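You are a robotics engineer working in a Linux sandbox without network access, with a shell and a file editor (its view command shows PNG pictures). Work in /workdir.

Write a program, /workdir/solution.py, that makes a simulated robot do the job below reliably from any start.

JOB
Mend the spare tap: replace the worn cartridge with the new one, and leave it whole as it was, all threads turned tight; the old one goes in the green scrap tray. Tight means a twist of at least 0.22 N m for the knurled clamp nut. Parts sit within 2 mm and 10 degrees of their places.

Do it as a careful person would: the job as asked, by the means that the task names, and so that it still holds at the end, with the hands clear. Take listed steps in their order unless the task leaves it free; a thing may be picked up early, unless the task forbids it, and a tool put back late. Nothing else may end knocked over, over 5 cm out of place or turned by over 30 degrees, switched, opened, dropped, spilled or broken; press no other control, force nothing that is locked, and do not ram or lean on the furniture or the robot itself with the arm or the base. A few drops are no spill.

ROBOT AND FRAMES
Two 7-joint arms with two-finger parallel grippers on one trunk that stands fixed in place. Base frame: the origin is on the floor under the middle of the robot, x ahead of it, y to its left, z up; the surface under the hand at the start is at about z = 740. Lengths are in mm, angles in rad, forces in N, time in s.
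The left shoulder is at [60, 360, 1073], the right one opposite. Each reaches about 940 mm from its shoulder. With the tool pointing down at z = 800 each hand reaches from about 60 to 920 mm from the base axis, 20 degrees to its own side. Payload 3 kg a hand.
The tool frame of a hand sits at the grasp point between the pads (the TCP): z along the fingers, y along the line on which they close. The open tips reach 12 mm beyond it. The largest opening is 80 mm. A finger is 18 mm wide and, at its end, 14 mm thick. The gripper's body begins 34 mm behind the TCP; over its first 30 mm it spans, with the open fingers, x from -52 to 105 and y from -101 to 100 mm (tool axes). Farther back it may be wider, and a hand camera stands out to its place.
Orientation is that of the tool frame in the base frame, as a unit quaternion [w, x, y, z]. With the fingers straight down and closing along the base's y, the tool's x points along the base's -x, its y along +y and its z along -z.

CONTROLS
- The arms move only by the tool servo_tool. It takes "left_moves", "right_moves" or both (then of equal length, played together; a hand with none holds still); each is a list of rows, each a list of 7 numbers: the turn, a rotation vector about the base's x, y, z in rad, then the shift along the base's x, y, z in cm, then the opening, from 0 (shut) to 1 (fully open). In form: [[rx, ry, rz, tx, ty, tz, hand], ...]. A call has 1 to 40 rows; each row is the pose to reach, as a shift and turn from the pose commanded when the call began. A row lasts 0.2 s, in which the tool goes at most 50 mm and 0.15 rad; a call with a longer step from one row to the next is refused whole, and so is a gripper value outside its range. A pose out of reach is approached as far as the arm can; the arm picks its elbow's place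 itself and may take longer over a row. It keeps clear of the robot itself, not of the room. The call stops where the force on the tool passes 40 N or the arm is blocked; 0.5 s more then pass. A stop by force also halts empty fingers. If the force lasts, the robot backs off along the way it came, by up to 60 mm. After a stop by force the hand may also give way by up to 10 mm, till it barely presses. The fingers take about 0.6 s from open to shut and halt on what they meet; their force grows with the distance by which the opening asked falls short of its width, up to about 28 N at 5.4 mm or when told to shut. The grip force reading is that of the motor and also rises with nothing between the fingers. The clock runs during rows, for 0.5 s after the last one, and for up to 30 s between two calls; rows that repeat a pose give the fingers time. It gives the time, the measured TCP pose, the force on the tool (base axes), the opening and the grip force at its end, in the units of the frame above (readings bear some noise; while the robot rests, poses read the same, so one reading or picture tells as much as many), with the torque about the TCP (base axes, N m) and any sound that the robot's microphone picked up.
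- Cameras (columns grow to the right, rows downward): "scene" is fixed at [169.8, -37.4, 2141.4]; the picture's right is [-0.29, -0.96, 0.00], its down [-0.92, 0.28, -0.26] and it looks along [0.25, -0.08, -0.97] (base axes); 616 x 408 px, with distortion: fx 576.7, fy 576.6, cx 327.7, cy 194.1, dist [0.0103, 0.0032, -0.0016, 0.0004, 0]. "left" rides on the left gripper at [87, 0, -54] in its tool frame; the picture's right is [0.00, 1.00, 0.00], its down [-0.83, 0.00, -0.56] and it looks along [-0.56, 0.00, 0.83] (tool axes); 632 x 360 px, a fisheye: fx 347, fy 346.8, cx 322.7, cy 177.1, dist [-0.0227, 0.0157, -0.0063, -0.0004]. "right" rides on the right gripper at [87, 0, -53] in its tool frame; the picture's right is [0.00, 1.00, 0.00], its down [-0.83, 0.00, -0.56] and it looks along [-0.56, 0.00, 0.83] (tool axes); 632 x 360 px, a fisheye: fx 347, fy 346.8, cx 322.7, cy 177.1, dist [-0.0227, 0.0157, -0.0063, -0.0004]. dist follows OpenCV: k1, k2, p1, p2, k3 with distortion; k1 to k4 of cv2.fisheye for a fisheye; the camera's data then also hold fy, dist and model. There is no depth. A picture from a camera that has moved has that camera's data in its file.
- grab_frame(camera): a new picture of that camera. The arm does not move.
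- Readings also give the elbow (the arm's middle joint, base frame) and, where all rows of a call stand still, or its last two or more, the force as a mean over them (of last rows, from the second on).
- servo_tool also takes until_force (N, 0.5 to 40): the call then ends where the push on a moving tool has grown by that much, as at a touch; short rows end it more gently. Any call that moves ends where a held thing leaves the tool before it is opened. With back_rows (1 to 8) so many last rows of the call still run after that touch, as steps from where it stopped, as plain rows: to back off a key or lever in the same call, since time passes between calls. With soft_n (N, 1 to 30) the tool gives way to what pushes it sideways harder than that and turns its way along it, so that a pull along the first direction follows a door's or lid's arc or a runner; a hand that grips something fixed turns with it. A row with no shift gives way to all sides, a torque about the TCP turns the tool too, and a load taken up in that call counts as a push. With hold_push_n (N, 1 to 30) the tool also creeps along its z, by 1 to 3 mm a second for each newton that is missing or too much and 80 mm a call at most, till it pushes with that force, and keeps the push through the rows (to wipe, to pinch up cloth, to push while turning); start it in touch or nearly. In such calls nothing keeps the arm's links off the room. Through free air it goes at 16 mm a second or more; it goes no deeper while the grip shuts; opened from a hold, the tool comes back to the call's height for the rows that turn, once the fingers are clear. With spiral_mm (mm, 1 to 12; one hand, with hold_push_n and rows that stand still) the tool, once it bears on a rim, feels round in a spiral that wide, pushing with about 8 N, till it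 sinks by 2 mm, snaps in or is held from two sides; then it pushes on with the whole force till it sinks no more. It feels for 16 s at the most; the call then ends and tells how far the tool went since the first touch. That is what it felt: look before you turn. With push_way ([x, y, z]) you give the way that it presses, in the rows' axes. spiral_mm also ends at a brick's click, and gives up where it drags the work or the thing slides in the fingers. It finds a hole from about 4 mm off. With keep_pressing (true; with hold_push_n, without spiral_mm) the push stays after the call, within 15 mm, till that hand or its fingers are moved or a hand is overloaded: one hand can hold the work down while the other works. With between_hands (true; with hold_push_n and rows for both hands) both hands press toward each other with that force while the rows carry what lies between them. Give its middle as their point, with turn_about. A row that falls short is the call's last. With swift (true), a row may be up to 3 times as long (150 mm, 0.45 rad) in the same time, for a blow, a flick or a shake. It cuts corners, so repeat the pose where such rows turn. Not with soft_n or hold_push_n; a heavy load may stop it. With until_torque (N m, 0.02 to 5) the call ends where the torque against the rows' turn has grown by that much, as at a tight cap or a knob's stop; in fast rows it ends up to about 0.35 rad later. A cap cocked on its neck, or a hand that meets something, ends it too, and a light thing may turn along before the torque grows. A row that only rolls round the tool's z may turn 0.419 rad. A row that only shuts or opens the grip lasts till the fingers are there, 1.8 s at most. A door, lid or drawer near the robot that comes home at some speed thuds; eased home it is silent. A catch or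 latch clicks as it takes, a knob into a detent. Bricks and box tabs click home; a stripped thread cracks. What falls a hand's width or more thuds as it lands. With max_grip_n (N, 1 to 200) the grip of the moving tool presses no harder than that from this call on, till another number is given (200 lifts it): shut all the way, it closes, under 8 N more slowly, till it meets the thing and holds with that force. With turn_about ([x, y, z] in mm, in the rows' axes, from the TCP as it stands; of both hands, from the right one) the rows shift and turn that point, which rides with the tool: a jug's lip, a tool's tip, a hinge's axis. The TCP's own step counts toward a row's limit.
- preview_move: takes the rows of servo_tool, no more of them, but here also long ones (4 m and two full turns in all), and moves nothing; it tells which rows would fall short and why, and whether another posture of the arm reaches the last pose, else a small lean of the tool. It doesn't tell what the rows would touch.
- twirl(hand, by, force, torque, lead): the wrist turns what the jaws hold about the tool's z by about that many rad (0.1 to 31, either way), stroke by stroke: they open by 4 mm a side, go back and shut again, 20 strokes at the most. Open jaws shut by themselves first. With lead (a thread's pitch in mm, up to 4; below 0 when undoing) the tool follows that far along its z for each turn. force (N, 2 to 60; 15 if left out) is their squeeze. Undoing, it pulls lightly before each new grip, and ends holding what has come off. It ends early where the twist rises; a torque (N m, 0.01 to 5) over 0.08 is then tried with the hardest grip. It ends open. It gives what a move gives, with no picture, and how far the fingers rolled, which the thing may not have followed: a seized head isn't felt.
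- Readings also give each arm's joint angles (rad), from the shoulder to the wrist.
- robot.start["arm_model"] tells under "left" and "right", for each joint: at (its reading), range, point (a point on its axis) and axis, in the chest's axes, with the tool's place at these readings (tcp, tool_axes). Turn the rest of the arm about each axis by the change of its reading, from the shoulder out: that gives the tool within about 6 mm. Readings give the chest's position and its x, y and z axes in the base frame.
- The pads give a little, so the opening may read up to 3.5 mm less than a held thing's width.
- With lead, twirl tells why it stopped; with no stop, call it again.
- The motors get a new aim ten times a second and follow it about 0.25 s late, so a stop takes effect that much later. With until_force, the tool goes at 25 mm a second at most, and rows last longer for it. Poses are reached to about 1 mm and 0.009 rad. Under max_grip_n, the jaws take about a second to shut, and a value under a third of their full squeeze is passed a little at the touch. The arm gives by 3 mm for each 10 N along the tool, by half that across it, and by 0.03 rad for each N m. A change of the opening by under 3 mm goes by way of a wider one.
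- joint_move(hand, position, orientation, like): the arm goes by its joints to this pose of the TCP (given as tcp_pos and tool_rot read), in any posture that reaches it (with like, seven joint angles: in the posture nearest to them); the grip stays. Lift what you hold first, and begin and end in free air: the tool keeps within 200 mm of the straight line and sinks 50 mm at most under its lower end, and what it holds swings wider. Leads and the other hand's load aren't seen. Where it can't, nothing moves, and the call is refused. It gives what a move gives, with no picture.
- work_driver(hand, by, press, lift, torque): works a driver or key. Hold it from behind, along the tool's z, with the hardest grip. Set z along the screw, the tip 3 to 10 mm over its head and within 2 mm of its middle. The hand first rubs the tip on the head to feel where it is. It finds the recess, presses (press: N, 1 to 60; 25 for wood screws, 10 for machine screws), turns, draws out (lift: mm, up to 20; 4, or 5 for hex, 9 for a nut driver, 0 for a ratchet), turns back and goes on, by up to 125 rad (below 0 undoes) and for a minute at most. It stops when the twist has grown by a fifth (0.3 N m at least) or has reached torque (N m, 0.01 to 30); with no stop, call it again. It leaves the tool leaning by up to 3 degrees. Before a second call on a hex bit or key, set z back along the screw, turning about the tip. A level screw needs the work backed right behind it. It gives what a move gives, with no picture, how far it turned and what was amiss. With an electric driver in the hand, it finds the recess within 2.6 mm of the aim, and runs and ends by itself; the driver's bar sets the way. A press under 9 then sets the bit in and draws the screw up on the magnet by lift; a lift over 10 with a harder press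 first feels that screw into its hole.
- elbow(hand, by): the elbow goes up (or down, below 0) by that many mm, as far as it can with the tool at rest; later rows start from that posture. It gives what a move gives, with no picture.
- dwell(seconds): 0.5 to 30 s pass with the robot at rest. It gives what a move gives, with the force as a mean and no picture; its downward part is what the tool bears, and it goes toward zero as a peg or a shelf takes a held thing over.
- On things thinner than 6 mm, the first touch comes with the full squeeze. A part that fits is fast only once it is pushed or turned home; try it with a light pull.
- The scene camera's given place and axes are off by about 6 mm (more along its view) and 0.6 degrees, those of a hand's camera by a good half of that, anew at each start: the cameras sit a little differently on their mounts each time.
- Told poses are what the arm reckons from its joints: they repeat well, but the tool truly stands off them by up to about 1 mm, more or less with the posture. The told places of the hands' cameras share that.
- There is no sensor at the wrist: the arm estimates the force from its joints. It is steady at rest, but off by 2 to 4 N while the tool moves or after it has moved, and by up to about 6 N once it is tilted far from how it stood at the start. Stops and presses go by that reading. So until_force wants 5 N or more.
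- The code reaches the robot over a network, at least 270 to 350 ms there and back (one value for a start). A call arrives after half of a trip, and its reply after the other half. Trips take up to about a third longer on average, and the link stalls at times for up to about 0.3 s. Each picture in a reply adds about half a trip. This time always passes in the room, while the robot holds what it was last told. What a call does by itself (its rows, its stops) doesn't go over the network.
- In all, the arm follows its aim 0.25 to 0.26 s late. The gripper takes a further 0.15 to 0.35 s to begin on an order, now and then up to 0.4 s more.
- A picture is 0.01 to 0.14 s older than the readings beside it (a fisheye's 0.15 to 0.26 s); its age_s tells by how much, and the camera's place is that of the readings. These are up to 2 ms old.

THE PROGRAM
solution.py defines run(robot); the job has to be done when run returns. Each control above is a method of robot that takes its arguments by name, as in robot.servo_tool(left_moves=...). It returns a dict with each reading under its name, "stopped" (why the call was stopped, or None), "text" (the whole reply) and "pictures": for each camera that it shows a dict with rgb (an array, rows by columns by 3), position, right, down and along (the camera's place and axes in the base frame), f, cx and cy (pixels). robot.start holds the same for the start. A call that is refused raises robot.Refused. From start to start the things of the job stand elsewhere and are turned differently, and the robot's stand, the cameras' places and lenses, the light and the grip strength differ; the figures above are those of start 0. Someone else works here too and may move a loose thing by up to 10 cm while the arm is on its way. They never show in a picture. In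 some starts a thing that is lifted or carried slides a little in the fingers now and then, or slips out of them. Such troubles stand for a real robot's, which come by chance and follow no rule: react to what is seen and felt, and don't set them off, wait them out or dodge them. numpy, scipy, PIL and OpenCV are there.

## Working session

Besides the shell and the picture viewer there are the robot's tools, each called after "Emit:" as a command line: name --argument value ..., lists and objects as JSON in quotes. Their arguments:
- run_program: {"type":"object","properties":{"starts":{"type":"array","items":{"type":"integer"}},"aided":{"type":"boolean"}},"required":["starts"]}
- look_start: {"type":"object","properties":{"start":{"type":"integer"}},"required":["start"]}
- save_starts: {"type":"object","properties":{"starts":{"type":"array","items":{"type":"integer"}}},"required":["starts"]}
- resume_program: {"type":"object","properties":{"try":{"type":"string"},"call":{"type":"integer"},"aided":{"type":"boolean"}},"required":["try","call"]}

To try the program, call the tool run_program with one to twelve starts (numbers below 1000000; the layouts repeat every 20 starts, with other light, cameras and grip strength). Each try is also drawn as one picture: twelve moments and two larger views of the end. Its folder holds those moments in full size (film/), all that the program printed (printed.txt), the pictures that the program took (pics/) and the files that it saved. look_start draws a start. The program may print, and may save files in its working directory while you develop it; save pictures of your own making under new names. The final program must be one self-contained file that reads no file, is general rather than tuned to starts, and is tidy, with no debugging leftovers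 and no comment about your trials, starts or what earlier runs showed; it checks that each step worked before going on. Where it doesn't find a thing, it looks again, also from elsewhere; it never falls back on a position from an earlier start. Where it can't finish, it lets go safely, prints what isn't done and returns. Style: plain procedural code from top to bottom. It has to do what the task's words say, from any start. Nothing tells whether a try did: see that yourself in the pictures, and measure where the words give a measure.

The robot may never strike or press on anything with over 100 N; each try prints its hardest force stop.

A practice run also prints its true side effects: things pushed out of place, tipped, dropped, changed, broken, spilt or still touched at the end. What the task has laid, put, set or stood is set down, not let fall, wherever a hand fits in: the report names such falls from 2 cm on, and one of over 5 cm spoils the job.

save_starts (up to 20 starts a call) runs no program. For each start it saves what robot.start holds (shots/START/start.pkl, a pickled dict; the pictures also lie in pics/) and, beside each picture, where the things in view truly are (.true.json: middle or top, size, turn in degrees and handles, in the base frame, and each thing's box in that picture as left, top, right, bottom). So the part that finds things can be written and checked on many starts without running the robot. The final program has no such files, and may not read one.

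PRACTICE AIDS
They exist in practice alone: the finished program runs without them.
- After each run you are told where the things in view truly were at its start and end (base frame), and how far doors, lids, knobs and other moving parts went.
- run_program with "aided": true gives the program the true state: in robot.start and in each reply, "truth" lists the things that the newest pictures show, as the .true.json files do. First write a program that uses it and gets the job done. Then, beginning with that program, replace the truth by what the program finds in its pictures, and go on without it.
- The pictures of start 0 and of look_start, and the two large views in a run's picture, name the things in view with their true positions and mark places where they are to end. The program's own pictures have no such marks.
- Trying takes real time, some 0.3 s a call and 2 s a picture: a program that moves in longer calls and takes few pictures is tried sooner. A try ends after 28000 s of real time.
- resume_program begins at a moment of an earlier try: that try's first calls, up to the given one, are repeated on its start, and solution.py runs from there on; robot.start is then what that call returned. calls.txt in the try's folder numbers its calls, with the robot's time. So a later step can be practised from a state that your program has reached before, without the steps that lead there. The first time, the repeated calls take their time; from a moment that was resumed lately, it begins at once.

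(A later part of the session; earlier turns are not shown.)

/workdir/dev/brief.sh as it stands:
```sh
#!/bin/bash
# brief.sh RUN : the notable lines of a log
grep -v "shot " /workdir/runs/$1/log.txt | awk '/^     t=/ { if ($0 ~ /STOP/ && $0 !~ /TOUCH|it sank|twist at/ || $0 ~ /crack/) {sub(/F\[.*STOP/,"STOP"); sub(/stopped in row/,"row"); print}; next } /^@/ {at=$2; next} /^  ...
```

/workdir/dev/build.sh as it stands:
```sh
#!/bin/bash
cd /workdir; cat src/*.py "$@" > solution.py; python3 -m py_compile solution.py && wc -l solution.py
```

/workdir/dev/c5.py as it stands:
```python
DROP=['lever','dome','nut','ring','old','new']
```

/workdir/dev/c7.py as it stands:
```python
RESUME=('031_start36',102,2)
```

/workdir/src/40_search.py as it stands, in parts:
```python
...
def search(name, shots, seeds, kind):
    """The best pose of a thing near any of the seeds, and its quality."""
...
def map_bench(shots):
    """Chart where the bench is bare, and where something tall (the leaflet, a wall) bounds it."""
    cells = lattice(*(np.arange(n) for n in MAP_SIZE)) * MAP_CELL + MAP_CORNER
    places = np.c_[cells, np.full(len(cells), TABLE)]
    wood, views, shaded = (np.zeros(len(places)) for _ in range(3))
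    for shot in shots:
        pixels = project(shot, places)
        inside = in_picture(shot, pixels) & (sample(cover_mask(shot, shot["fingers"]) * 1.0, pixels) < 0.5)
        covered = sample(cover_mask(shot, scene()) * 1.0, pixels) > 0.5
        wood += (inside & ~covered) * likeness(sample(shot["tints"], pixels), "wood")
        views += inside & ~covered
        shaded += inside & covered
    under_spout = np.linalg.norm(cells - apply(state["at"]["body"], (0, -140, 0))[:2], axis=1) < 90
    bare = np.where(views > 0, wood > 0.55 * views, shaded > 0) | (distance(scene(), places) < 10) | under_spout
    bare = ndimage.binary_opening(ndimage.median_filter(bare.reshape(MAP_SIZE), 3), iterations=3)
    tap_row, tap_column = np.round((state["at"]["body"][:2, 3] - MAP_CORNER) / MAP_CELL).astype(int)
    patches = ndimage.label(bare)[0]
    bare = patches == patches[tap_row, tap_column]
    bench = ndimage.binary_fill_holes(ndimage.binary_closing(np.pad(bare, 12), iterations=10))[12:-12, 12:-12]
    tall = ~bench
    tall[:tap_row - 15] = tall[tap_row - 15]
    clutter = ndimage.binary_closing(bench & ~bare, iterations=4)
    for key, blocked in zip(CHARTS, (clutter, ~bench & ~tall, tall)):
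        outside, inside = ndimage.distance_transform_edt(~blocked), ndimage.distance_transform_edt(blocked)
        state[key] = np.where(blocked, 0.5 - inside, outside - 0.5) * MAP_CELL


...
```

View /workdir/dev/a.png

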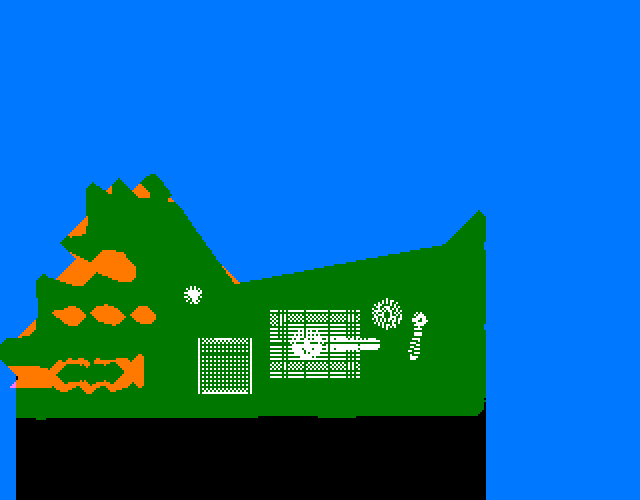

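```bash
cd /workdir && python3 - <<'EOF'
def sub(p,old,new):
    s=open(p).read(); assert s.count(old)==1,(p,old,s.count(old)); open(p,'w').write(s.replace(old,new))
sub('src/40_search.py','clutter = ndimage.binary_closing(bench & ~bare, iterations=4)','clutter = ndimage.binary_fill_holes(ndimage.binary_closing(bench & ~bare, iterations=4))')
EOF
echo "RESUME=('043_start67',134,6)" > dev/c7.py; dev/build.sh dev/hook.py dev/c7.py
```

```text
1910 solution.py
```

Emit:
resume_program --try "043_start67" --call 134 --aided true

```text
start 67: the program ran to its end; ended at 459 s after 72 calls; force stops 0; side effects: none; picture: runs/045_start67/film.png
truly, at the start (base frame, mm): new cartridge middle [411.0, -82.0, 779.0], turned 1.0 degrees; spare tap lever middle [476.0, -187.0, 902.0], turned -90.0 degrees; brass dome middle [510.0, -187.0, 869.0], turned -90.0 degrees; green scrap tray top [555.0, 39.0, 744.0], turned -179.0 degrees; tap leaflet middle [725.0, -103.0, 888.0], turned -101.0 degrees; spare tap body middle [510.0, -225.0, 808.0], turned -90.0 degrees; salt cap middle [655.0, 178.0, 756.0], turned -90.0 degrees; knurled hub nut middle [565.0, 128.0, 749.0], turned -90.0 degrees; green scrap tray middle [555.0, 39.0, 754.0], turned -179.0 degrees; salt strainer middle [565.0, 198.0, 756.0], turned -90.0 degrees; pump cover middle [655.0, 273.0, 757.0], turned -90.0 degrees; blue jet middle [475.0, 158.0, 757.0], turned -90.0 degrees; white jet middle [475.0, 203.0, 757.0], turned -90.0 degrees
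truly, at the end (base frame, mm): new cartridge middle [411.0, -82.0, 779.0], turned 1.0 degrees; thrust ring middle [537.0, -250.0, 779.0], turned -98.0 degrees; spare tap lever middle [527.0, -407.0, 752.0], turned -100.0 degrees; knurled clamp nut middle [450.0, 14.0, 753.0], turned 56.0 degrees; brass dome middle [550.0, -66.0, 761.0], turned -10.0 degrees; worn cartridge middle [509.0, -186.0, 868.0], turned -90.0 degrees; green scrap tray top [555.0, 39.0, 744.0], turned -179.0 degrees; spare tap body middle [509.0, -225.0, 808.0], turned -90.0 degrees; tap leaflet middle [725.0, -103.0, 888.0], turned -101.0 degrees; green scrap tray middle [555.0, 39.0, 754.0], turned -179.0 degrees; knurled hub nut middle [565.0, 128.0, 749.0], turned -90.0 degrees; blue jet middle [475.0, 158.0, 757.0], turned -90.0 degrees; blue jet middle [435.0, 158.0, 757.0], turned -90.0 degrees
ring: injected drop
); DEPTH[0]-=fn.__name__ in('plan_rest','plan_nudge')
           ~~^^^^^^^^
  File "solution.py", line 1496, in pick
    make_room(name)
    ~~~~~~~~~^^^^^^
  File "solution.py", line 1476, in make_room
    raise Trouble("there is no room to grip it")
<run_path>.Trouble: there is no room to grip it
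```

```bash
cd /workdir && dev/build.sh; head -22 runs/045_start67/log.txt | sed 's/F\[[^]]*\] Tz[-0-9.]* //' | cut -c1-150; grep -c swivel runs/045_start67/log.txt; dev/brief.sh 045_start67 | head -20
```

```text
1793 solution.py
     t=282 [ 507.8 -185.9  926.8] y137 t0 w64.1 g0 q[-1.1  0.4  1.5  2.4 -0.6  0.8 -1.6] el=-438  
@ 134 take_off nut
   swivel
     t=283 [ 507.5 -185.7  926.3] y137 t0 w64.1 g0 q[-1.1  0.2  1.4  2.4 -0.4  0.7 -1.8] el=-392  
   swivel
     t=284 [ 507.3 -185.4  926.7] y137 t0 w64.1 g0 q[-0.9  0.1  1.3  2.5 -0.2  0.7 -1.9] el=-355  
   swivel
     t=286 [ 507.7 -186.6  926.7] y137 t0 w64.1 g0 q[-0.7  0.1  1.1  2.5 -0.1  0.7 -2. ] el=-343  
   swivel
     t=287 [ 508.  -185.8  926.9] y137 t0 w64.1 g0 q[-0.5  0.   0.9  2.5 -0.1  0.7 -2. ] el=-337  
   swivel
     t=289 [ 507.9 -185.7  926.9] y137 t0 w64.1 g0 q[-0.3  0.   0.7  2.5 -0.   0.7 -2. ] el=-332  
   swivel
     t=290 [ 508.  -185.9  926.9] y137 t0 w64.1 g0 q[-0.3  0.   0.7  2.5 -0.   0.7 -2. ] el=-332  
     t=292 [ 507.  -185.8 1038.6] y137 t0 w79.9 g0 q[-0.3 -0.2  0.6  2.3  0.1  1.  -2.1] el=-315  
     t=296 [ 423.5 -235.1 1039. ] y30 t0 w79.9 g0 q[-0.5 -0.6  0.8  2.6  0.5  1.1 -0.6] el=-249  
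     shot 0
     t=300 [ 533.7 -280.9 1038.6] y105 t0 w79.9 g0 q[-0.4 -0.2  0.6  2.3  0.1  1.  -1.8] el=-323  
     shot 1
   search body standing q=0.45 c=[ 509.2 -223.2  807.7] yaw -0.3 tilt 0.0  TRUE body(c=[509.0, -225.0, 808.0] yaw -90 tilt 0) 3.4s
   examine body 0.45 q=0.45 c=[ 509.2 -223.2  807.7] yaw -0.3 tilt 0.0  TRUE body(c=[509.0, -225.0, 808.0] yaw -90 tilt 0) 3.9s
     t=305 [ 533.3 -280.9 1100.4] y105 t0 w79.9 g0 q[-0.4 -0.3  0.5  2.2  0.1  1.1 -1.8] el=-317  
10
 swivel
 swivel
 swivel
 swivel
 swivel
 swivel
 examine body 0.45 q=0.45 c=[ 509.2 -223.2 807.7] yaw -0.3 tilt 0 TRUE body(c=[509, -225, 808] yaw -90 tilt 0) 3.9s
 swivel
 swivel
 swivel
 swivel
 check_grasp nut False q=0.50 c=[ 507.6 -186.8 941.2] yaw -0.7 tilt 0.6 TRUE nut(c=[510, -186, 941] yaw 55 tilt 0) 
 check_grasp ring False q=0.51 c=[ 508.8 -185.8 925.2] yaw -0.2 tilt 2.4 TRUE ring(c=[509, -187, 928] yaw -91 tilt 0) 
 ** DROP ring at [ 529.1 -235.6 936.7] (@190)
 !! set_down ring injected drop (@190)
 examine ring 0.56 q=0.56 c=[ 535.8 -249.5 778.5] yaw 0 tilt 1.9 TRUE ring(c=[537, -250, 779] yaw -98 tilt 0) 1.4s
 plan_grasp ring None 0.1s
 plan_grasp ring None 4.4s
 plan_grasp ring None 4.3s
 plan_nudge ring None 38.7s
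```

View /workdir/runs/045_start67/film.png

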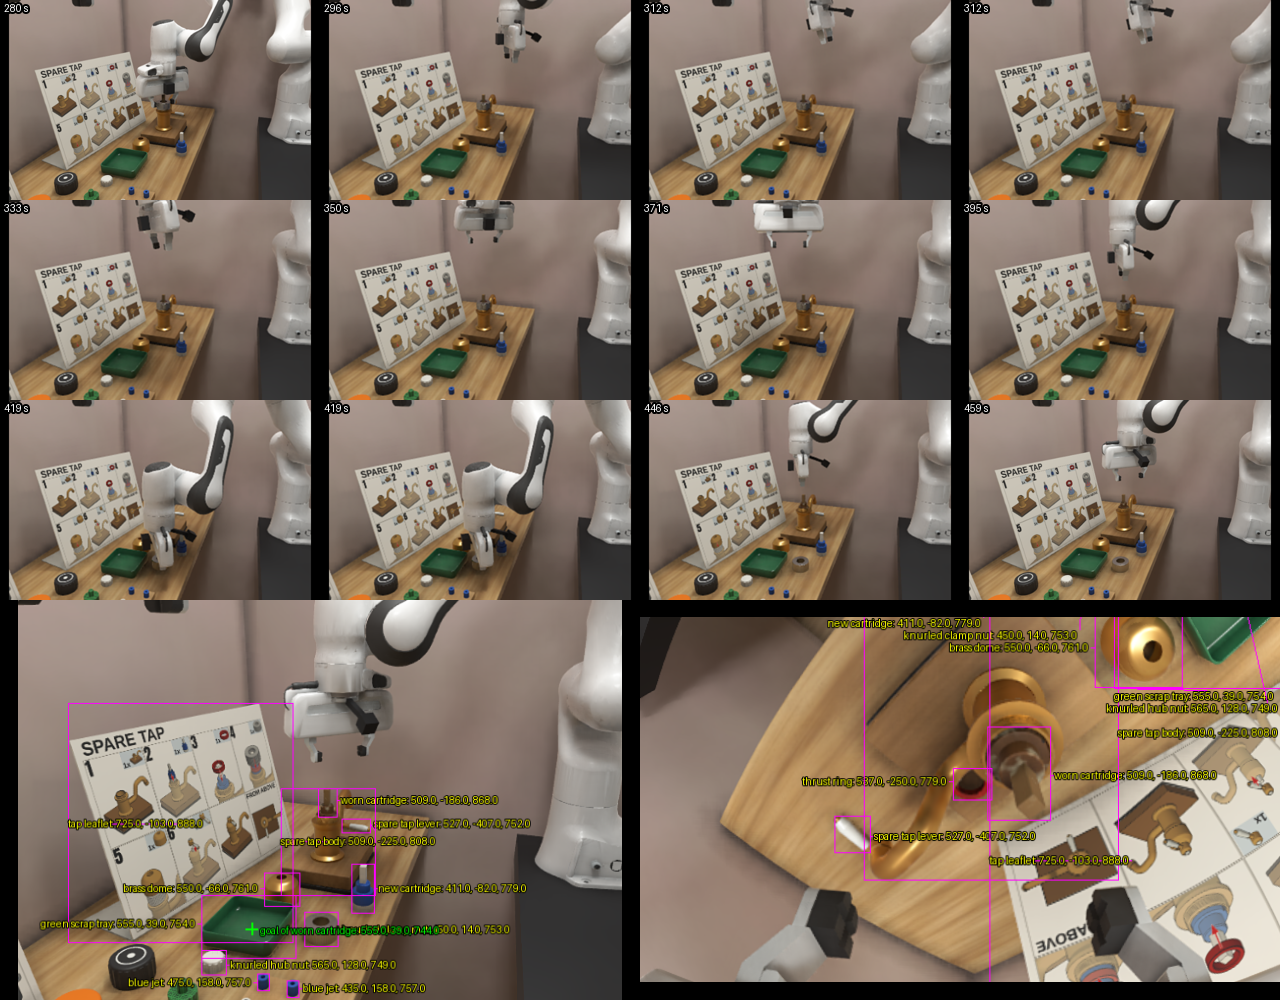

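```bash
cd /workdir && cat > dev/g7.py <<'EOF'
import glob,re,os
seen=set(); runs=0
for f in sorted(glob.glob('/workdir/runs/0*/log.txt')):
    L=open(f).read().split('\n'); runs+=1
    body=next((re.search(r'TRUE body\(c=\[([^\]]*)\]',l) for l in L if 'TRUE body' in l),None)
    if not body: continue
    bx,by,_=map(float,body.group(1).split(','))
    by+=38
    for i,l in enumerate(L):
        m=re.match(r'  !! (pick|set_down|put_on) (\w+) it slipped',l)
        if m:
            t=[x for x in L[max(0,i-3):i] if ' t=' in x]
            if not t: continue
            p=re.search(r't=(\d+) \[([^\]]*)\]',t[-1]); P=list(map(float,p.group(2).split()))
            land=next((re.search(r'TRUE %s\(c=\[([^\]]*)\] yaw (-?\d+) tilt (\d+)'%m.group(2),x) for x in L[i:] if 'examine '+m.group(2) in x and 'TRUE' in x),None)
            key=(f.split('_start')[1].split('/')[0],m.group(1),m.group(2),p.group(1))
            if key in seen: continue
            seen.add(key)
            c=list(map(float,land.group(1).split(','))) if land else None
            print(f.split('/')[-2],m.group(1),m.group(2),'hand',round(P[0]-bx),round(P[1]-by),round(P[2]-740),'->',(round(c[0]-bx),round(c[1]-by),round(c[2]-740),'tilt',land.group(3)) if c else None)
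print(runs)
EOF
python3 dev/g7.py
```

```text
019_start5 set_down lever hand 49 -224 49 -> (20, -223, 12, 'tilt', '0')
023_start7 set_down dome hand 39 122 212 -> (39, 124, 21, 'tilt', '0')
023_start7 set_down old hand 27 142 218 -> (-59, 108, 17, 'tilt', '90')
023_start8 set_down nut hand -54 -107 268 -> (-64, -172, 13, 'tilt', '180')
025_start7 set_down new hand -65 -132 308 -> (-135, -94, 17, 'tilt', '90')
025_start7 pick old hand -65 -132 308 -> (-60, 107, 17, 'tilt', '91')
025_start7 set_down nut hand -70 13 267 -> (-94, -7, 25, 'tilt', '90')
025_start7 pick old hand -70 13 267 -> None
025_start7 put_on ring hand 54 -121 254 -> (65, -152, 4, 'tilt', '0')
026_start8 set_down ring hand 32 134 196 -> (77, 126, 4, 'tilt', '0')
026_start8 set_down old hand -45 165 218 -> (-41, 155, 21, 'tilt', '90')
026_start8 put_on new hand 6 15 220 -> (71, 130, 17, 'tilt', '90')
026_start8 put_on dome hand -1 1 211 -> (97, -204, 21, 'tilt', '180')
026_start8 put_on lever hand -1 2 196 -> (-505, -112, -730, 'tilt', '135')
027_start10 pick lever hand 0 1 200 -> (-83, -2, 30, 'tilt', '151')
028_start4 pick old hand 0 0 195 -> (0, 0, 128, 'tilt', '0')
029_start10 pick nut hand 79 143 71 -> (76, 147, 13, 'tilt', '0')
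029_start10 put_on dome hand 100 220 213 -> (145, 88, 29, 'tilt', '90')
030_start15 pick lever hand -28 248 36 -> (-41, 220, 12, 'tilt', '0')
030_start19 pick dome hand -1 0 193 -> (0, 0, 128, 'tilt', '0')
031_start32 pick nut hand 99 103 67 -> (99, 105, 13, 'tilt', '0')
031_start35 pick nut hand 0 0 210 -> (-47, -45, 128, 'tilt', '0')
038_start48 pick old hand 0 0 194 -> (0, 1, 128, 'tilt', '0')
041_start208 pick lever hand 48 -226 58 -> (24, -218, 12, 'tilt', '0')
041_start210 set_down old hand -24 180 158 -> (-22, 181, 43, 'tilt', '0')
043_start67 pick nut hand -2 0 210 -> (-1, 0, 128, 'tilt', '0')
043_start72 put_on new hand 138 5 219 -> (139, 5, 39, 'tilt', '0')
043_start72 pick dome hand 63 222 73 -> (59, 224, 21, 'tilt', '0')
80
```

```bash
cd /workdir && sed -i 's#/^#/ {next}#/^#|^   swivel/ {next}#' dev/brief.sh 2>/dev/null; sed -i 's|/^#/ {next}|/^#\|^   swivel/ {next}|' dev/brief.sh; dev/build.sh dev/hook.py dev/c5.py
```

```text
1910 solution.py
```

Emit:
run_program --starts '[73,74,75,76,77,78,79]' --aided true

```text
start 73: the program ran to its end; ended at 897 s after 345 calls; force stops 0; side effects: none; picture: runs/046_start73/film.png
truly, at the start (base frame, mm): new cartridge middle [695.0, 30.0, 779.0], turned -115.0 degrees; spare tap lever middle [526.0, -187.0, 902.0], turned -90.0 degrees; brass dome middle [560.0, -187.0, 869.0], turned -90.0 degrees; green scrap tray top [515.0, -22.0, 744.0], turned -90.0 degrees; blue jet middle [485.0, 158.0, 757.0], turned -90.0 degrees; blue jet middle [525.0, 158.0, 757.0], turned -90.0 degrees; white jet middle [485.0, 203.0, 757.0], turned -90.0 degrees; white jet middle [525.0, 203.0, 757.0], turned -90.0 degrees; white jet middle [485.0, 248.0, 757.0], turned -90.0 degrees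; jet holder middle [505.0, 203.0, 747.0], turned -90.0 degrees; white jet middle [525.0, 248.0, 757.0], turned -90.0 degrees; knurled hub nut middle [615.0, 128.0, 749.0], turned -90.0 degrees; salt strainer middle [615.0, 198.0, 756.0], turned -90.0 degrees; green scrap tray middle [515.0, -22.0, 754.0], turned -90.0 degrees; spare tap body middle [560.0, -225.0, 808.0], turned -90.0 degrees; salt cap middle [705.0, 178.0, 756.0], turned -90.0 degrees
truly, at the end (base frame, mm): new cartridge middle [563.0, -189.0, 868.0], turned -91.0 degrees; thrust ring middle [656.0, -535.0, 757.0], turned 140.0 degrees; spare tap lever middle [603.0, -358.0, 752.0], turned -81.0 degrees; knurled clamp nut middle [621.0, 34.0, 753.0], turned -66.0 degrees; brass dome middle [640.0, -46.0, 761.0], turned -90.0 degrees; worn cartridge middle [514.0, -23.0, 783.0], turned -60.0 degrees; green scrap tray top [515.0, -22.0, 744.0], turned -90.0 degrees; spare tap body middle [562.0, -227.0, 808.0], turned -92.0 degrees; tap leaflet middle [817.0, -160.0, 888.0], turned -89.0 degrees
lever: injected drop
old: injected drop
new: injected drop
ring: injected drop
ring: it does not let itself be pushed
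ring: it does not let itself be pushed
ring: it does not let itself be pushed
ring: it does not let itself be pushed
ring: it does not let itself be pushed
Could not put back the thrust ring: there is no room to grip it.
Not done: put back the thrust ring; screw the clamp nut tight; put back the dome; put back the lever; see that the worn cartridge is still in the tray

start 74: the program ran to its end; ended at 1018 s after 493 calls; force stops 0; side effects: tp worn was dropped, not set down; tp dome was dropped, not set down; tp lever was dropped, not set down; tp nut was dropped, not set down; picture: runs/046_start74/film.png
truly, at the start (base frame, mm): new cartridge middle [589.0, 30.0, 779.0], turned 36.0 degrees; spare tap lever middle [476.0, -187.0, 902.0], turned -90.0 degrees; brass dome middle [510.0, -187.0, 869.0], turned -90.0 degrees; green scrap tray top [465.0, -22.0, 744.0], turned -90.0 degrees; spare tap body middle [510.0, -225.0, 808.0], turned -90.0 degrees; tap leaflet middle [718.0, -266.0, 888.0], turned -80.0 degrees; salt cap middle [655.0, 178.0, 756.0], turned -90.0 degrees; knurled hub nut middle [565.0, 128.0, 749.0], turned -90.0 degrees; blue jet middle [475.0, 158.0, 757.0], turned -90.0 degrees; salt strainer middle [565.0, 198.0, 756.0], turned -90.0 degrees; white jet middle [475.0, 203.0, 757.0], turned -90.0 degrees; blue jet middle [435.0, 158.0, 757.0], turned -90.0 degrees; pump cover middle [655.0, 273.0, 757.0], turned -90.0 degrees; white jet middle [475.0, 248.0, 757.0], turned -90.0 degrees; white jet middle [435.0, 203.0, 757.0], turned -90.0 degrees
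truly, at the end (base frame, mm): new cartridge middle [509.0, -187.0, 868.0], turned 89.0 degrees; spare tap lever middle [476.0, -187.0, 902.0], turned -91.0 degrees; brass dome middle [509.0, -186.0, 869.0], turned 174.0 degrees; worn cartridge middle [433.0, -16.0, 761.0], turned -178.0 degrees; green scrap tray top [466.0, -14.0, 744.0], turned -88.0 degrees; green scrap tray middle [466.0, -14.0, 754.0], turned -88.0 degrees; spare tap body middle [509.0, -225.0, 808.0], turned -90.0 degrees; tap leaflet middle [718.0, -266.0, 888.0], turned -80.0 degrees; knurled hub nut middle [565.0, 128.0, 749.0], turned -90.0 degrees; blue jet middle [475.0, 158.0, 757.0], turned -90.0 degrees; blue jet middle [435.0, 158.0, 757.0], turned -90.0 degrees; salt cap middle [655.0, 178.0, 756.0], turned -90.0 degrees; salt strainer middle [565.0, 198.0, 756.0], turned -90.0 degrees; white jet middle [475.0, 203.0, 757.0], turned -90.0 degrees; white jet middle [435.0, 203.0, 757.0], turned -90.0 degrees; jet holder middle [455.0, 203.0, 747.0], turned -90.0 degrees
lever: injected drop
dome: injected drop
ring: injected drop
old: injected drop
new: injected drop
nut: injected drop
The clamp nut holds a twist of 0.26 N m.
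The tap is mended.

start 75: the program ran to its end; ended at 844 s after 401 calls; force stops 0; side effects: none; picture: runs/046_start75/film.png
truly, at the start (base frame, mm): new cartridge middle [505.0, -156.0, 779.0], turned -176.0 degrees; spare tap lever middle [576.0, -187.0, 902.0], turned -90.0 degrees; brass dome middle [610.0, -187.0, 869.0], turned -90.0 degrees; green scrap tray top [692.0, -25.0, 744.0], turned -28.0 degrees; blue jet middle [535.0, 158.0, 757.0], turned -90.0 degrees; blue jet middle [575.0, 158.0, 757.0], turned -90.0 degrees; white jet middle [535.0, 203.0, 757.0], turned -90.0 degrees; white jet middle [575.0, 203.0, 757.0], turned -90.0 degrees; spare tap body middle [610.0, -225.0, 808.0], turned -90.0 degrees; knurled hub nut middle [665.0, 128.0, 749.0], turned -90.0 degrees; jet holder middle [555.0, 203.0, 747.0], turned -90.0 degrees; green scrap tray middle [692.0, -25.0, 754.0], turned -28.0 degrees; white jet middle [535.0, 248.0, 757.0], turned -90.0 degrees; white jet middle [575.0, 248.0, 757.0], turned -90.0 degrees; salt strainer middle [665.0, 198.0, 756.0], turned -90.0 degrees
truly, at the end (base frame, mm): new cartridge middle [610.0, -186.0, 868.0], turned -89.0 degrees; spare tap lever middle [576.0, -187.0, 902.0], turned -89.0 degrees; brass dome middle [609.0, -186.0, 869.0], turned -67.0 degrees; worn cartridge middle [690.0, -26.0, 783.0], turned -60.0 degrees; green scrap tray top [692.0, -25.0, 744.0], turned -28.0 degrees; tap leaflet middle [849.0, -219.0, 888.0], turned -92.0 degrees; green scrap tray middle [692.0, -25.0, 754.0], turned -28.0 degrees; spare tap body middle [609.0, -224.0, 808.0], turned -90.0 degrees; knurled hub nut middle [665.0, 128.0, 749.0], turned -90.0 degrees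; blue jet middle [575.0, 158.0, 757.0], turned -90.0 degrees; salt cap middle [755.0, 178.0, 756.0], turned -90.0 degrees; blue jet middle [535.0, 158.0, 757.0], turned -90.0 degrees; salt strainer middle [665.0, 198.0, 756.0], turned -90.0 degrees; white jet middle [575.0, 203.0, 757.0], turned -90.0 degrees; white jet middle [535.0, 203.0, 757.0], turned -90.0 degrees; jet holder middle [555.0, 203.0, 747.0], turned -90.0 degrees
dome: it slipped out of the fingers
new: injected drop
ring: injected drop
ring: injected drop
ring: there was no room to grip it
nut: injected drop
nut: it stays 6 mm short of its seat
nut: it slipped out of the fingers
The clamp nut holds a twist of 0.49 N m.
dome: injected drop
lever: injected drop
The tap is mended.

start 76: the program ran to its end; ended at 979 s after 487 calls; force stops 0; side effects: tp worn was dropped, not set down; picture: runs/046_start76/film.png
truly, at the start (base frame, mm): new cartridge middle [634.0, -100.0, 779.0], turned 77.0 degrees; spare tap lever middle [476.0, -287.0, 902.0], turned -90.0 degrees; brass dome middle [510.0, -287.0, 869.0], turned -90.0 degrees; green scrap tray top [465.0, -122.0, 744.0], turned -90.0 degrees; spare tap body middle [510.0, -325.0, 808.0], turned -90.0 degrees; blue jet middle [435.0, 58.0, 757.0], turned -90.0 degrees; blue jet middle [475.0, 58.0, 757.0], turned -90.0 degrees; white jet middle [435.0, 103.0, 757.0], turned -90.0 degrees; green scrap tray middle [465.0, -122.0, 754.0], turned -90.0 degrees; white jet middle [475.0, 103.0, 757.0], turned -90.0 degrees; jet holder middle [455.0, 103.0, 747.0], turned -90.0 degrees; white jet middle [435.0, 148.0, 757.0], turned -90.0 degrees; tap leaflet middle [732.0, -354.0, 888.0], turned -104.0 degrees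; white jet middle [475.0, 148.0, 757.0], turned -90.0 degrees
truly, at the end (base frame, mm): new cartridge middle [510.0, -286.0, 868.0], turned 90.0 degrees; spare tap lever middle [476.0, -287.0, 902.0], turned -90.0 degrees; brass dome middle [510.0, -286.0, 869.0], turned -126.0 degrees; worn cartridge middle [462.0, -135.0, 783.0], turned -64.0 degrees; green scrap tray top [451.0, -121.0, 744.0], turned -96.0 degrees; blue jet middle [435.0, 58.0, 757.0], turned -90.0 degrees; blue jet middle [475.0, 58.0, 757.0], turned -90.0 degrees; green scrap tray middle [451.0, -121.0, 754.0], turned -96.0 degrees; white jet middle [435.0, 103.0, 757.0], turned -90.0 degrees; white jet middle [475.0, 103.0, 757.0], turned -90.0 degrees; jet holder middle [455.0, 103.0, 747.0], turned -90.0 degrees; knurled hub nut middle [565.0, 28.0, 749.0], turned -90.0 degrees; white jet middle [435.0, 148.0, 757.0], turned -90.0 degrees; white jet middle [475.0, 148.0, 757.0], turned -90.0 degrees; salt strainer middle [565.0, 98.0, 756.0], turned -90.0 degrees; salt cap middle [655.0, 78.0, 756.0], turned -90.0 degrees
dome: it sticks
dome: injected drop
old: injected drop
new: injected drop
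ring: injected drop
nut: injected drop
nut: there was no room to grip it
nut: there was no room to grip it
The clamp nut holds a twist of 0.52 N m.
lever: injected drop
The tap is mended.

start 77: the program ran to its end; ended at 1324 s after 649 calls; force stops 0; side effects: tp cartridge was dropped, not set down; tp dome was dropped, not set down; picture: runs/046_start77/film.png
truly, at the start (base frame, mm): new cartridge middle [598.0, -86.0, 779.0], turned -100.0 degrees; spare tap lever middle [426.0, -187.0, 902.0], turned -90.0 degrees; brass dome middle [460.0, -187.0, 869.0], turned -90.0 degrees; green scrap tray top [415.0, -22.0, 744.0], turned -90.0 degrees; spare tap body middle [460.0, -225.0, 808.0], turned -90.0 degrees; salt cap middle [605.0, 178.0, 756.0], turned -90.0 degrees; tap leaflet middle [710.0, -226.0, 888.0], turned -89.0 degrees; knurled hub nut middle [515.0, 128.0, 749.0], turned -90.0 degrees; pump cover middle [605.0, 273.0, 757.0], turned -90.0 degrees; salt strainer middle [515.0, 198.0, 756.0], turned -90.0 degrees; blue jet middle [425.0, 158.0, 757.0], turned -90.0 degrees; pump impeller middle [515.0, 278.0, 754.0], turned -90.0 degrees; white jet middle [425.0, 203.0, 757.0], turned -90.0 degrees; white jet middle [425.0, 248.0, 757.0], turned -90.0 degrees; sump leaflet middle [733.0, 463.0, 888.0], turned -90.0 degrees; blue jet middle [385.0, 158.0, 757.0], turned -90.0 degrees
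truly, at the end (base frame, mm): new cartridge middle [460.0, -186.0, 868.0], turned 89.0 degrees; spare tap lever middle [426.0, -186.0, 902.0], turned -91.0 degrees; brass dome middle [460.0, -186.0, 869.0], turned 172.0 degrees; worn cartridge middle [416.0, -24.0, 783.0], turned -150.0 degrees; green scrap tray top [413.0, -20.0, 744.0], turned -91.0 degrees; green scrap tray middle [413.0, -20.0, 754.0], turned -91.0 degrees; spare tap body middle [460.0, -225.0, 808.0], turned -90.0 degrees; blue jet middle [425.0, 158.0, 757.0], turned -90.0 degrees; blue jet middle [385.0, 158.0, 757.0], turned -90.0 degrees; knurled hub nut middle [515.0, 128.0, 749.0], turned -90.0 degrees; white jet middle [425.0, 203.0, 757.0], turned -90.0 degrees; tap leaflet middle [710.0, -226.0, 888.0], turned -89.0 degrees; white jet middle [385.0, 203.0, 757.0], turned -90.0 degrees; jet holder middle [405.0, 204.0, 747.0], turned -90.0 degrees; salt strainer middle [515.0, 198.0, 756.0], turned -90.0 degrees; salt cap middle [605.0, 178.0, 756.0], turned -90.0 degrees
lever: injected drop
lever: it had fallen over
dome: injected drop
old: injected drop
new: it slipped out of the fingers
new: injected drop
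new: it slipped out of the fingers
new: there was no room to grip it
new: there was no room to grip it
new: it slipped out of the fingers
ring: injected drop
nut: injected drop
The clamp nut holds a twist of 0.26 N m.
The tap is mended.

start 78: the program ran to its end; ended at 881 s after 402 calls; force stops 0; side effects: none; picture: runs/046_start78/film.png
truly, at the start (base frame, mm): new cartridge middle [577.0, 7.0, 779.0], turned -108.0 degrees; spare tap lever middle [426.0, -187.0, 902.0], turned -90.0 degrees; brass dome middle [460.0, -187.0, 869.0], turned -90.0 degrees; green scrap tray top [449.0, 9.0, 744.0], turned 70.0 degrees; tap leaflet middle [652.0, -273.0, 888.0], turned -101.0 degrees; green scrap tray middle [449.0, 9.0, 754.0], turned 70.0 degrees; blue jet middle [425.0, 158.0, 757.0], turned -90.0 degrees; blue jet middle [385.0, 158.0, 757.0], turned -90.0 degrees; spare tap body middle [460.0, -225.0, 808.0], turned -90.0 degrees; white jet middle [425.0, 203.0, 757.0], turned -90.0 degrees; white jet middle [385.0, 203.0, 757.0], turned -90.0 degrees; knurled hub nut middle [515.0, 128.0, 749.0], turned -90.0 degrees; jet holder middle [405.0, 203.0, 747.0], turned -90.0 degrees; white jet middle [425.0, 248.0, 757.0], turned -90.0 degrees; salt strainer middle [515.0, 198.0, 756.0], turned -90.0 degrees; white jet middle [385.0, 248.0, 757.0], turned -90.0 degrees
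truly, at the end (base frame, mm): new cartridge middle [460.0, -186.0, 868.0], turned -92.0 degrees; spare tap lever middle [426.0, -185.0, 902.0], turned -92.0 degrees; brass dome middle [460.0, -186.0, 869.0], turned -90.0 degrees; worn cartridge middle [451.0, 8.0, 783.0], turned -60.0 degrees; green scrap tray top [449.0, 9.0, 744.0], turned 70.0 degrees; green scrap tray middle [449.0, 9.0, 754.0], turned 70.0 degrees; spare tap body middle [460.0, -225.0, 808.0], turned -90.0 degrees; blue jet middle [425.0, 158.0, 757.0], turned -90.0 degrees; knurled hub nut middle [515.0, 128.0, 749.0], turned -90.0 degrees; blue jet middle [385.0, 158.0, 757.0], turned -90.0 degrees; white jet middle [425.0, 203.0, 757.0], turned -90.0 degrees; white jet middle [385.0, 203.0, 757.0], turned -90.0 degrees; tap leaflet middle [652.0, -273.0, 888.0], turned -101.0 degrees; salt strainer middle [515.0, 198.0, 756.0], turned -90.0 degrees; jet holder middle [405.0, 203.0, 747.0], turned -90.0 degrees; salt cap middle [605.0, 178.0, 756.0], turned -90.0 degrees
lever: injected drop
lever: it had fallen over
lever: it had fallen over
old: injected drop
new: injected drop
ring: injected drop
The clamp nut holds a twist of 0.38 N m.
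dome: injected drop
The tap is mended.

start 79: the program ran to its end; ended at 1796 s after 794 calls; force stops 0; side effects: tp scrap was pushed out of place; tp cartridge was dropped, not set down; tp worn was dropped, not set down; tp nut was dropped, not set down; picture: runs/046_start79/film.png
truly, at the start (base frame, mm): new cartridge middle [633.0, -34.0, 779.0], turned 88.0 degrees; spare tap lever middle [526.0, -187.0, 902.0], turned -90.0 degrees; brass dome middle [560.0, -187.0, 869.0], turned -90.0 degrees; green scrap tray top [515.0, -22.0, 744.0], turned -90.0 degrees; knurled hub nut middle [615.0, 128.0, 749.0], turned -90.0 degrees; tap leaflet middle [725.0, -305.0, 888.0], turned -95.0 degrees; spare tap body middle [560.0, -225.0, 808.0], turned -90.0 degrees; blue jet middle [525.0, 158.0, 757.0], turned -90.0 degrees; green scrap tray middle [515.0, -22.0, 754.0], turned -90.0 degrees; blue jet middle [485.0, 158.0, 757.0], turned -90.0 degrees; salt cap middle [705.0, 178.0, 756.0], turned -90.0 degrees; salt strainer middle [615.0, 198.0, 756.0], turned -90.0 degrees; white jet middle [525.0, 203.0, 757.0], turned -90.0 degrees; white jet middle [485.0, 203.0, 757.0], turned -90.0 degrees; jet holder middle [505.0, 203.0, 747.0], turned -90.0 degrees; white jet middle [525.0, 248.0, 757.0], turned -90.0 degrees
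truly, at the end (base frame, mm): new cartridge middle [560.0, -186.0, 868.0], turned -89.0 degrees; spare tap lever middle [526.0, -187.0, 902.0], turned -90.0 degrees; brass dome middle [560.0, -187.0, 869.0], turned -144.0 degrees; worn cartridge middle [455.0, -370.0, 757.0], turned 133.0 degrees; green scrap tray top [291.0, -415.0, 4.0], turned -96.0 degrees; spare tap body middle [560.0, -225.0, 808.0], turned -90.0 degrees; tap leaflet middle [725.0, -305.0, 888.0], turned -95.0 degrees; blue jet middle [485.0, 158.0, 757.0], turned -90.0 degrees
dome: injected drop
nut: injected drop
ring: injected drop
old: injected drop
new: injected drop
new: there was no room to grip it
new: there was no room to grip it
new: there was no room to grip it
new: there was no room to grip it
new: it does not let itself be pushed
new: there was no room to grip it
new: there was no room to grip it
new: there was no room to grip it
ring: the fingers did not get hold of it
ring: the fingers did not get hold of it
ring: the fingers did not get hold of it
ring: the fingers did not get hold of it
ring: the fingers did not get hold of it
ring: the fingers did not get hold of it
The clamp nut holds a twist of 0.41 N m.
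lever: injected drop
old: the arm did not get through
Could not see that the worn cartridge is still in the tray: the tray was not found.
Not done: see that the worn cartridge is still in the tray
```

```bash
cd /workdir && dev/build.sh; dev/brief.sh 046_start79 165 | sed -n '8,200p'
```

```text
1793 solution.py
 examine nut 0.16 q=0.16 c=[ 557. -185.6 863.9] yaw -0.1 tilt 5.7 TRUE nut(c=[663, 178, 767] yaw 1 tilt 130) 6.8s
 examine nut 0.50 q=0.50 c=[663.2 177.5 766.1] yaw 0.1 tilt 129.4 TRUE nut(c=[663, 178, 767] yaw 1 tilt 130) 7.8s
 plan_grasp nut None 0s
 plan_grasp nut cost 2016.6 hand [657.3 176. 774.2] y160 lean 23 fall 0 1.5s
 plan_rest nut cost 100.9 hand [475. 83.9 767. ] y110 lean 43 fall 0 4.3s
 examine nut 0.56 q=0.56 c=[477.5 74.3 765. ] yaw -69.9 tilt 89.5 TRUE nut(c=[478, 75, 765] yaw 20 tilt 90) 1.9s
 plan_grasp nut None 0s
 plan_grasp nut cost 1029.3 hand [480.8 65.5 771.6] y110 lean 20 fall 0 0.4s
 plan_rest nut cost 110.8 hand [ 473.1 -423.7 770.1] y150 lean 54 fall 0 2.5s
 ** DROP ring at [539.3 73.1 779.8] (@196)
 !! set_down ring injected drop (@196)
 examine ring 0.79 q=0.79 c=[539.9 73.7 743.6] yaw -0 tilt 0.8 TRUE ring(c=[541, 73, 744] yaw -50 tilt 0) 1.9s
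 ** DROP old at [ 559.6 -186.2 934.9] (@215)
 !! pick old injected drop (@215)
 examine old 0.40 q=0.40 c=[ 562.1 -186.4 882.5] yaw 1 tilt 5.1 TRUE old(c=[563, -186, 884] yaw -90 tilt 5) 8.8s
 ** DROP new at [ 571.4 -161.1 957.9] (@242)
 !! put_on new injected drop (@242)
 examine new 0.49 q=0.49 c=[583.3 -96.9 756.1] yaw -26.7 tilt 90.7 TRUE new(c=[583, -98, 757] yaw -91 tilt 91) 8.3s
 plan_grasp new None 0s
 plan_grasp new None 0.5s
 plan_grasp new None 0.5s
 plan_grasp new None 0.5s
 plan_grasp new None 0.5s
 examine new 0.59 q=0.59 c=[553.2 -98.8 757.6] yaw -17.7 tilt 91.9 TRUE new(c=[554, -99, 757] yaw -91 tilt 91) 1.9s
 !! pick new there was no room to grip it (@251)
 plan_grasp new None 0s
 plan_grasp new None 0.7s
 plan_grasp new None 0.6s
 plan_grasp new None 0.6s
 examine new 0.52 q=0.52 c=[557.2 -89.3 758.2] yaw -2.4 tilt 91 TRUE new(c=[559, -89, 757] yaw -89 tilt 90) 6.2s
 !! pick new there was no room to grip it (@272)
 plan_grasp new None 0s
 plan_grasp new None 0.9s
 plan_grasp new None 0.9s
 plan_grasp new None 0.9s
 examine new 0.46 q=0.46 c=[567.9 -76.9 756.4] yaw 4.3 tilt 91.9 TRUE new(c=[568, -78, 757] yaw -87 tilt 90) 6.5s
 examine new 0.48 q=0.48 c=[567.8 -76.9 756.2] yaw 18.9 tilt 91.6 TRUE new(c=[568, -78, 757] yaw -87 tilt 90) 8.1s
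 !! pick new there was no room to grip it (@290)
 plan_grasp new None 0s
 plan_grasp new None 0.6s
 plan_grasp new None 0.6s
 plan_grasp new None 0.6s
 plan_grasp new None 0.6s
 confirm new False q=0.54 c=[567.4 -77. 756.2] yaw 49.7 tilt 91.6 TRUE new(c=[568, -78, 757] yaw -87 tilt 90) 
 !! pick new there was no room to grip it (@311)
 plan_grasp new None 0s
 plan_grasp new None 0.6s
 plan_grasp new None 0.6s
 plan_grasp new None 0.5s
 plan_grasp new None 0.6s
 examine new 0.54 q=0.54 c=[567. -77.8 757.5] yaw 18.6 tilt 90.8 TRUE new(c=[568, -78, 757] yaw -86 tilt 90) 6.6s
 !! nudge new it does not let itself be pushed (@319)
 !! pick new it does not let itself be pushed (@319)
 plan_grasp new None 0s
 plan_grasp new None 0.8s
 plan_grasp new None 0.7s
 plan_grasp new None 0.8s
 plan_grasp new None 0.7s
 confirm new False q=0.63 c=[567.3 -77.7 757.5] yaw 48.7 tilt 90.8 TRUE new(c=[568, -78, 757] yaw -86 tilt 90) 
 !! pick new there was no room to grip it (@341)
 plan_grasp new None 0s
 plan_grasp new None 0.7s
 plan_grasp new None 0.6s
 plan_grasp new None 0.6s
 plan_grasp new None 0.6s
 examine new 0.49 q=0.49 c=[559.1 -73. 756.7] yaw 8.2 tilt 92.2 TRUE new(c=[561, -73, 757] yaw -74 tilt 91) 6.3s
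 !! pick new there was no room to grip it (@348)
 plan_grasp new None 0s
 plan_grasp new None 0.6s
 plan_grasp new None 0.6s
 plan_grasp new None 0.6s
 plan_grasp new None 0.6s
 examine new 0.52 q=0.52 c=[562.7 -61.5 756.5] yaw 3.2 tilt 91.3 TRUE new(c=[564, -62, 757] yaw 100 tilt 90) 7.3s
 !! pick new there was no room to grip it (@366)
 plan_grasp new None 0s
 plan_grasp new cost 1030.8 hand [587.1 -55.7 761.5] y10 lean 22 fall 0 0.5s
 examine new 0.63 q=0.63 c=[ 441.7 -328.1 778. ] yaw 48.6 tilt 0.1 TRUE new(c=[442, -328, 779] yaw -130 tilt 0) 2.5s
 confirm new False q=0.20 c=[ 457.1 -309.1 778.7] yaw 51.9 tilt 0 TRUE new(c=[442, -328, 779] yaw -130 tilt 0) 2.7s
 examine ring 0.60 q=0.60 c=[538.4 81.8 743.7] yaw -0 tilt 0.6 TRUE ring(c=[539, 82, 744] yaw -53 tilt 0) 1.6s
 confirm ring False q=0.60 c=[538.4 81.8 743.7] yaw 15.4 tilt 179.4 TRUE ring(c=[539, 82, 744] yaw -53 tilt 0) 1.6s
 !! pick ring the fingers did not get hold of it (@438)
 examine ring 0.46 q=0.46 c=[538.8 82.3 743.4] yaw -131.8 tilt 177.7 TRUE ring(c=[539, 82, 744] yaw -53 tilt 0) 4.7s
 confirm ring True q=0.33 c=[538.8 81.9 743.4] yaw 179.4 tilt 2.3 TRUE ring(c=[539, 82, 744] yaw -53 tilt 0) 
 !! pick ring the fingers did not get hold of it (@457)
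 examine ring 0.65 q=0.65 c=[538.2 81.8 744. ] yaw -0 tilt 1.4 TRUE ring(c=[539, 82, 744] yaw -53 tilt 0) 1.3s
 !! pick ring the fingers did not get hold of it (@470)
 examine ring 0.50 q=0.50 c=[538.4 82.3 743.6] yaw 93.9 tilt 177.9 TRUE ring(c=[539, 82, 744] yaw -53 tilt 0) 4s
 !! pick ring the fingers did not get hold of it (@482)
 examine ring 0.51 q=0.51 c=[538.7 82.7 743.6] yaw 73.9 tilt 179.1 TRUE ring(c=[539, 83, 744] yaw -53 tilt 0) 4.2s
 !! pick ring the fingers did not get hold of it (@493)
 examine ring 0.54 q=0.54 c=[538.4 82.4 743.9] yaw 150 tilt 179.8 TRUE ring(c=[539, 83, 744] yaw -53 tilt 0) 3.9s
 !! pick ring the fingers did not get hold of it (@505)
 examine ring 0.53 q=0.53 c=[538.6 82.6 743.5] yaw -123.3 tilt 179.7 TRUE ring(c=[539, 83, 744] yaw -53 tilt 0) 4s
 examine lever 0.66 q=0.66 c=[ 514.8 -409.1 751.4] yaw -60.8 tilt 0.3 TRUE lever(c=[515, -409, 752] yaw -151 tilt 0) 3.7s
 confirm lever False q=0.66 c=[ 514.8 -409.1 751.4] yaw -60.8 tilt 0.3 TRUE lever(c=[515, -409, 752] yaw -151 tilt 0) 3.8s
 ** DROP lever at [ 531.2 -437.9 757.4] (@618)
 !! pick lever injected drop (@618)
 examine lever 0.56 q=0.56 c=[ 514.8 -409.4 751.6] yaw -60.8 tilt 0.9 TRUE lever(c=[515, -409, 752] yaw -151 tilt 0) 5.7s
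 examine old 0.20 q=0.20 c=[ 493.2 -151.9 790.1] yaw -92.3 tilt 91 TRUE old(c=[455, -370, 757] yaw 133 tilt 91) 6.7s
 examine old 0.10 q=0.10 c=[ 572.4 -225.9 816.5] yaw -141.2 tilt 177.8 TRUE old(c=[455, -370, 757] yaw 133 tilt 91) 7s
 !! examine old the arm did not get through (@664)
 !! locate old the arm did not get through (@664)
 examine old 0.20 q=0.20 c=[ 492.2 -152.1 791. ] yaw -89.9 tilt 90.5 TRUE old(c=[455, -370, 757] yaw 133 tilt 91) 7.4s
 examine old 0.13 q=0.13 c=[ 555. -287.2 797. ] yaw -173.7 tilt 82.5 TRUE old(c=[455, -370, 757] yaw 133 tilt 91) 6.8s
 examine old 0.45 q=0.45 c=[ 454.9 -370.1 756.4] yaw -105.9 tilt 91.4 TRUE old(c=[455, -370, 757] yaw 133 tilt 91) 8.7s
 examine tray 09 q=09 c=[505.2 -31.1 754. ] yaw 0.6 tilt 0 TRUE tray(c=[559, -267, 882] yaw -61 tilt 11) 
 examine tray 0.14 q=0.14 c=[ 351.8 -287.5 754. ] yaw 0.1 tilt 0 TRUE tray(c=[559, -267, 882] yaw -61 tilt 11) 3.3s
 examine tray 0.12 q=0.12 c=[ 325.9 -136.7 754. ] yaw 0 tilt 0 TRUE tray(c=[559, -267, 882] yaw -61 tilt 11) 2.1s
 !! locate tray the tray was not found (@700)
```

```bash
cd /workdir && dev/brief.sh 046_start73 165 | sed -n '8,60p'
```

```text
 !! put_on new injected drop (@134)
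 examine new 0.60 q=0.60 c=[ 595.4 -131.8 813.3] yaw -4.8 tilt 0.6 TRUE new(c=[595, -132, 814] yaw -97 tilt 0) 2.2s
 examine ring 0.74 q=0.74 c=[ 521.6 -408.6 743.7] yaw 0 tilt 0.7 TRUE ring(c=[521, -409, 744] yaw -73 tilt 0) 2.7s
 confirm ring False q=0.73 c=[ 521.6 -408.6 743.8] yaw -32.4 tilt 179 TRUE ring(c=[521, -409, 744] yaw -73 tilt 0) 2.7s
 ** DROP ring at [ 541.2 -297.6 936.3] (@164)
 !! put_on ring injected drop (@164)
 examine ring 0.17 q=0.17 c=[ 554.7 -251.9 789.8] yaw -179.7 tilt 119.7 TRUE ring(c=[656, -535, 757] yaw 140 tilt 90) 3.3s
 examine ring 0.33 q=0.33 c=[ 561.3 -188.7 852. ] yaw 120 tilt 11.1 TRUE ring(c=[656, -535, 757] yaw 140 tilt 90) 4.8s
 examine ring 0.53 q=0.53 c=[ 656.3 -535.2 755. ] yaw -128.6 tilt 90.1 TRUE ring(c=[656, -535, 757] yaw 140 tilt 90) 2.4s
 plan_grasp ring None 0s
 plan_grasp ring None 0.3s
 plan_nudge ring cost 143.3 hand [ 657.1 -513.2 786.4] y105 lean 55 fall 0 shift [ 8.5 31.9 0. ] top True 17.2s
 examine ring 0.58 q=0.58 c=[ 656. -534.6 756. ] yaw -129 tilt 90.1 TRUE ring(c=[656, -535, 757] yaw 140 tilt 90) 1.6s
 !! nudge ring it does not let itself be pushed (@190)
 !! pick ring it does not let itself be pushed (@190)
 plan_grasp ring None 0s
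 plan_grasp ring None 0.3s
 plan_nudge ring cost 162.4 hand [ 645.8 -523.9 786. ] y75 lean 68 fall 0 shift [-58. 0. 0.] top True 24.9s
 t=594 [ 658.1 -488.2 804. ] y75 t68 STOP row 5: the arm was blocked (forearm on something outside) 
 examine ring 0.62 q=0.62 c=[ 655.9 -534.4 756.1] yaw -128.9 tilt 90.1 TRUE ring(c=[656, -535, 757] yaw 140 tilt 90) 1.6s
 !! nudge ring it does not let itself be pushed (@237)
 !! pick ring it does not let itself be pushed (@237)
 plan_grasp ring None 0s
 plan_grasp ring None 0.4s
 plan_nudge ring cost 145.3 hand [ 662.4 -513.3 787.6] y90 lean 55 fall 0 shift [16.5 28.6 0. ] top True 28.1s
 t=679 [ 678.3 -499.9 793.3] y90 t55 STOP row 11: the arm was blocked (forearm on something outside) 
 examine ring 0.57 q=0.57 c=[ 655.7 -533.9 757.3] yaw -130.3 tilt 89.4 TRUE ring(c=[656, -535, 757] yaw 140 tilt 90) 1.6s
 !! nudge ring it does not let itself be pushed (@263)
 !! pick ring it does not let itself be pushed (@263)
 plan_grasp ring None 0s
 plan_grasp ring None 0.5s
 plan_grasp ring None 0.4s
 plan_nudge ring cost 170.8 hand [ 646.1 -526.5 787.4] y75 lean 68 fall 0 shift [-31.9 -8.5 0. ] top True 31.1s
 t=758 [ 658.4 -490.7 804.9] y74 t68 STOP row 5: the arm was blocked (forearm on something outside) 
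 examine ring 0.61 q=0.61 c=[ 655.5 -533.9 757. ] yaw -129.6 tilt 89 TRUE ring(c=[656, -535, 757] yaw 140 tilt 90) 1.6s
 !! nudge ring it does not let itself be pushed (@291)
 !! pick ring it does not let itself be pushed (@291)
 plan_grasp ring None 0s
 plan_grasp ring None 0.5s
 plan_grasp ring None 0.6s
 plan_nudge ring cost 142.2 hand [ 654.7 -511.8 788.5] y75 lean 55 fall 0 shift [-8.5 31.9 0. ] top True 33.5s
 examine ring 0.55 q=0.55 c=[ 656.7 -535.5 754.4] yaw -129.6 tilt 91.2 TRUE ring(c=[656, -535, 757] yaw 140 tilt 90) 3.1s
 !! nudge ring it does not let itself be pushed (@317)
 !! pick ring it does not let itself be pushed (@317)
 plan_grasp ring None 0s
 plan_grasp ring None 0.4s
 plan_nudge ring None 32.6s
 !! pick ring there is no room to grip it (@343)
```

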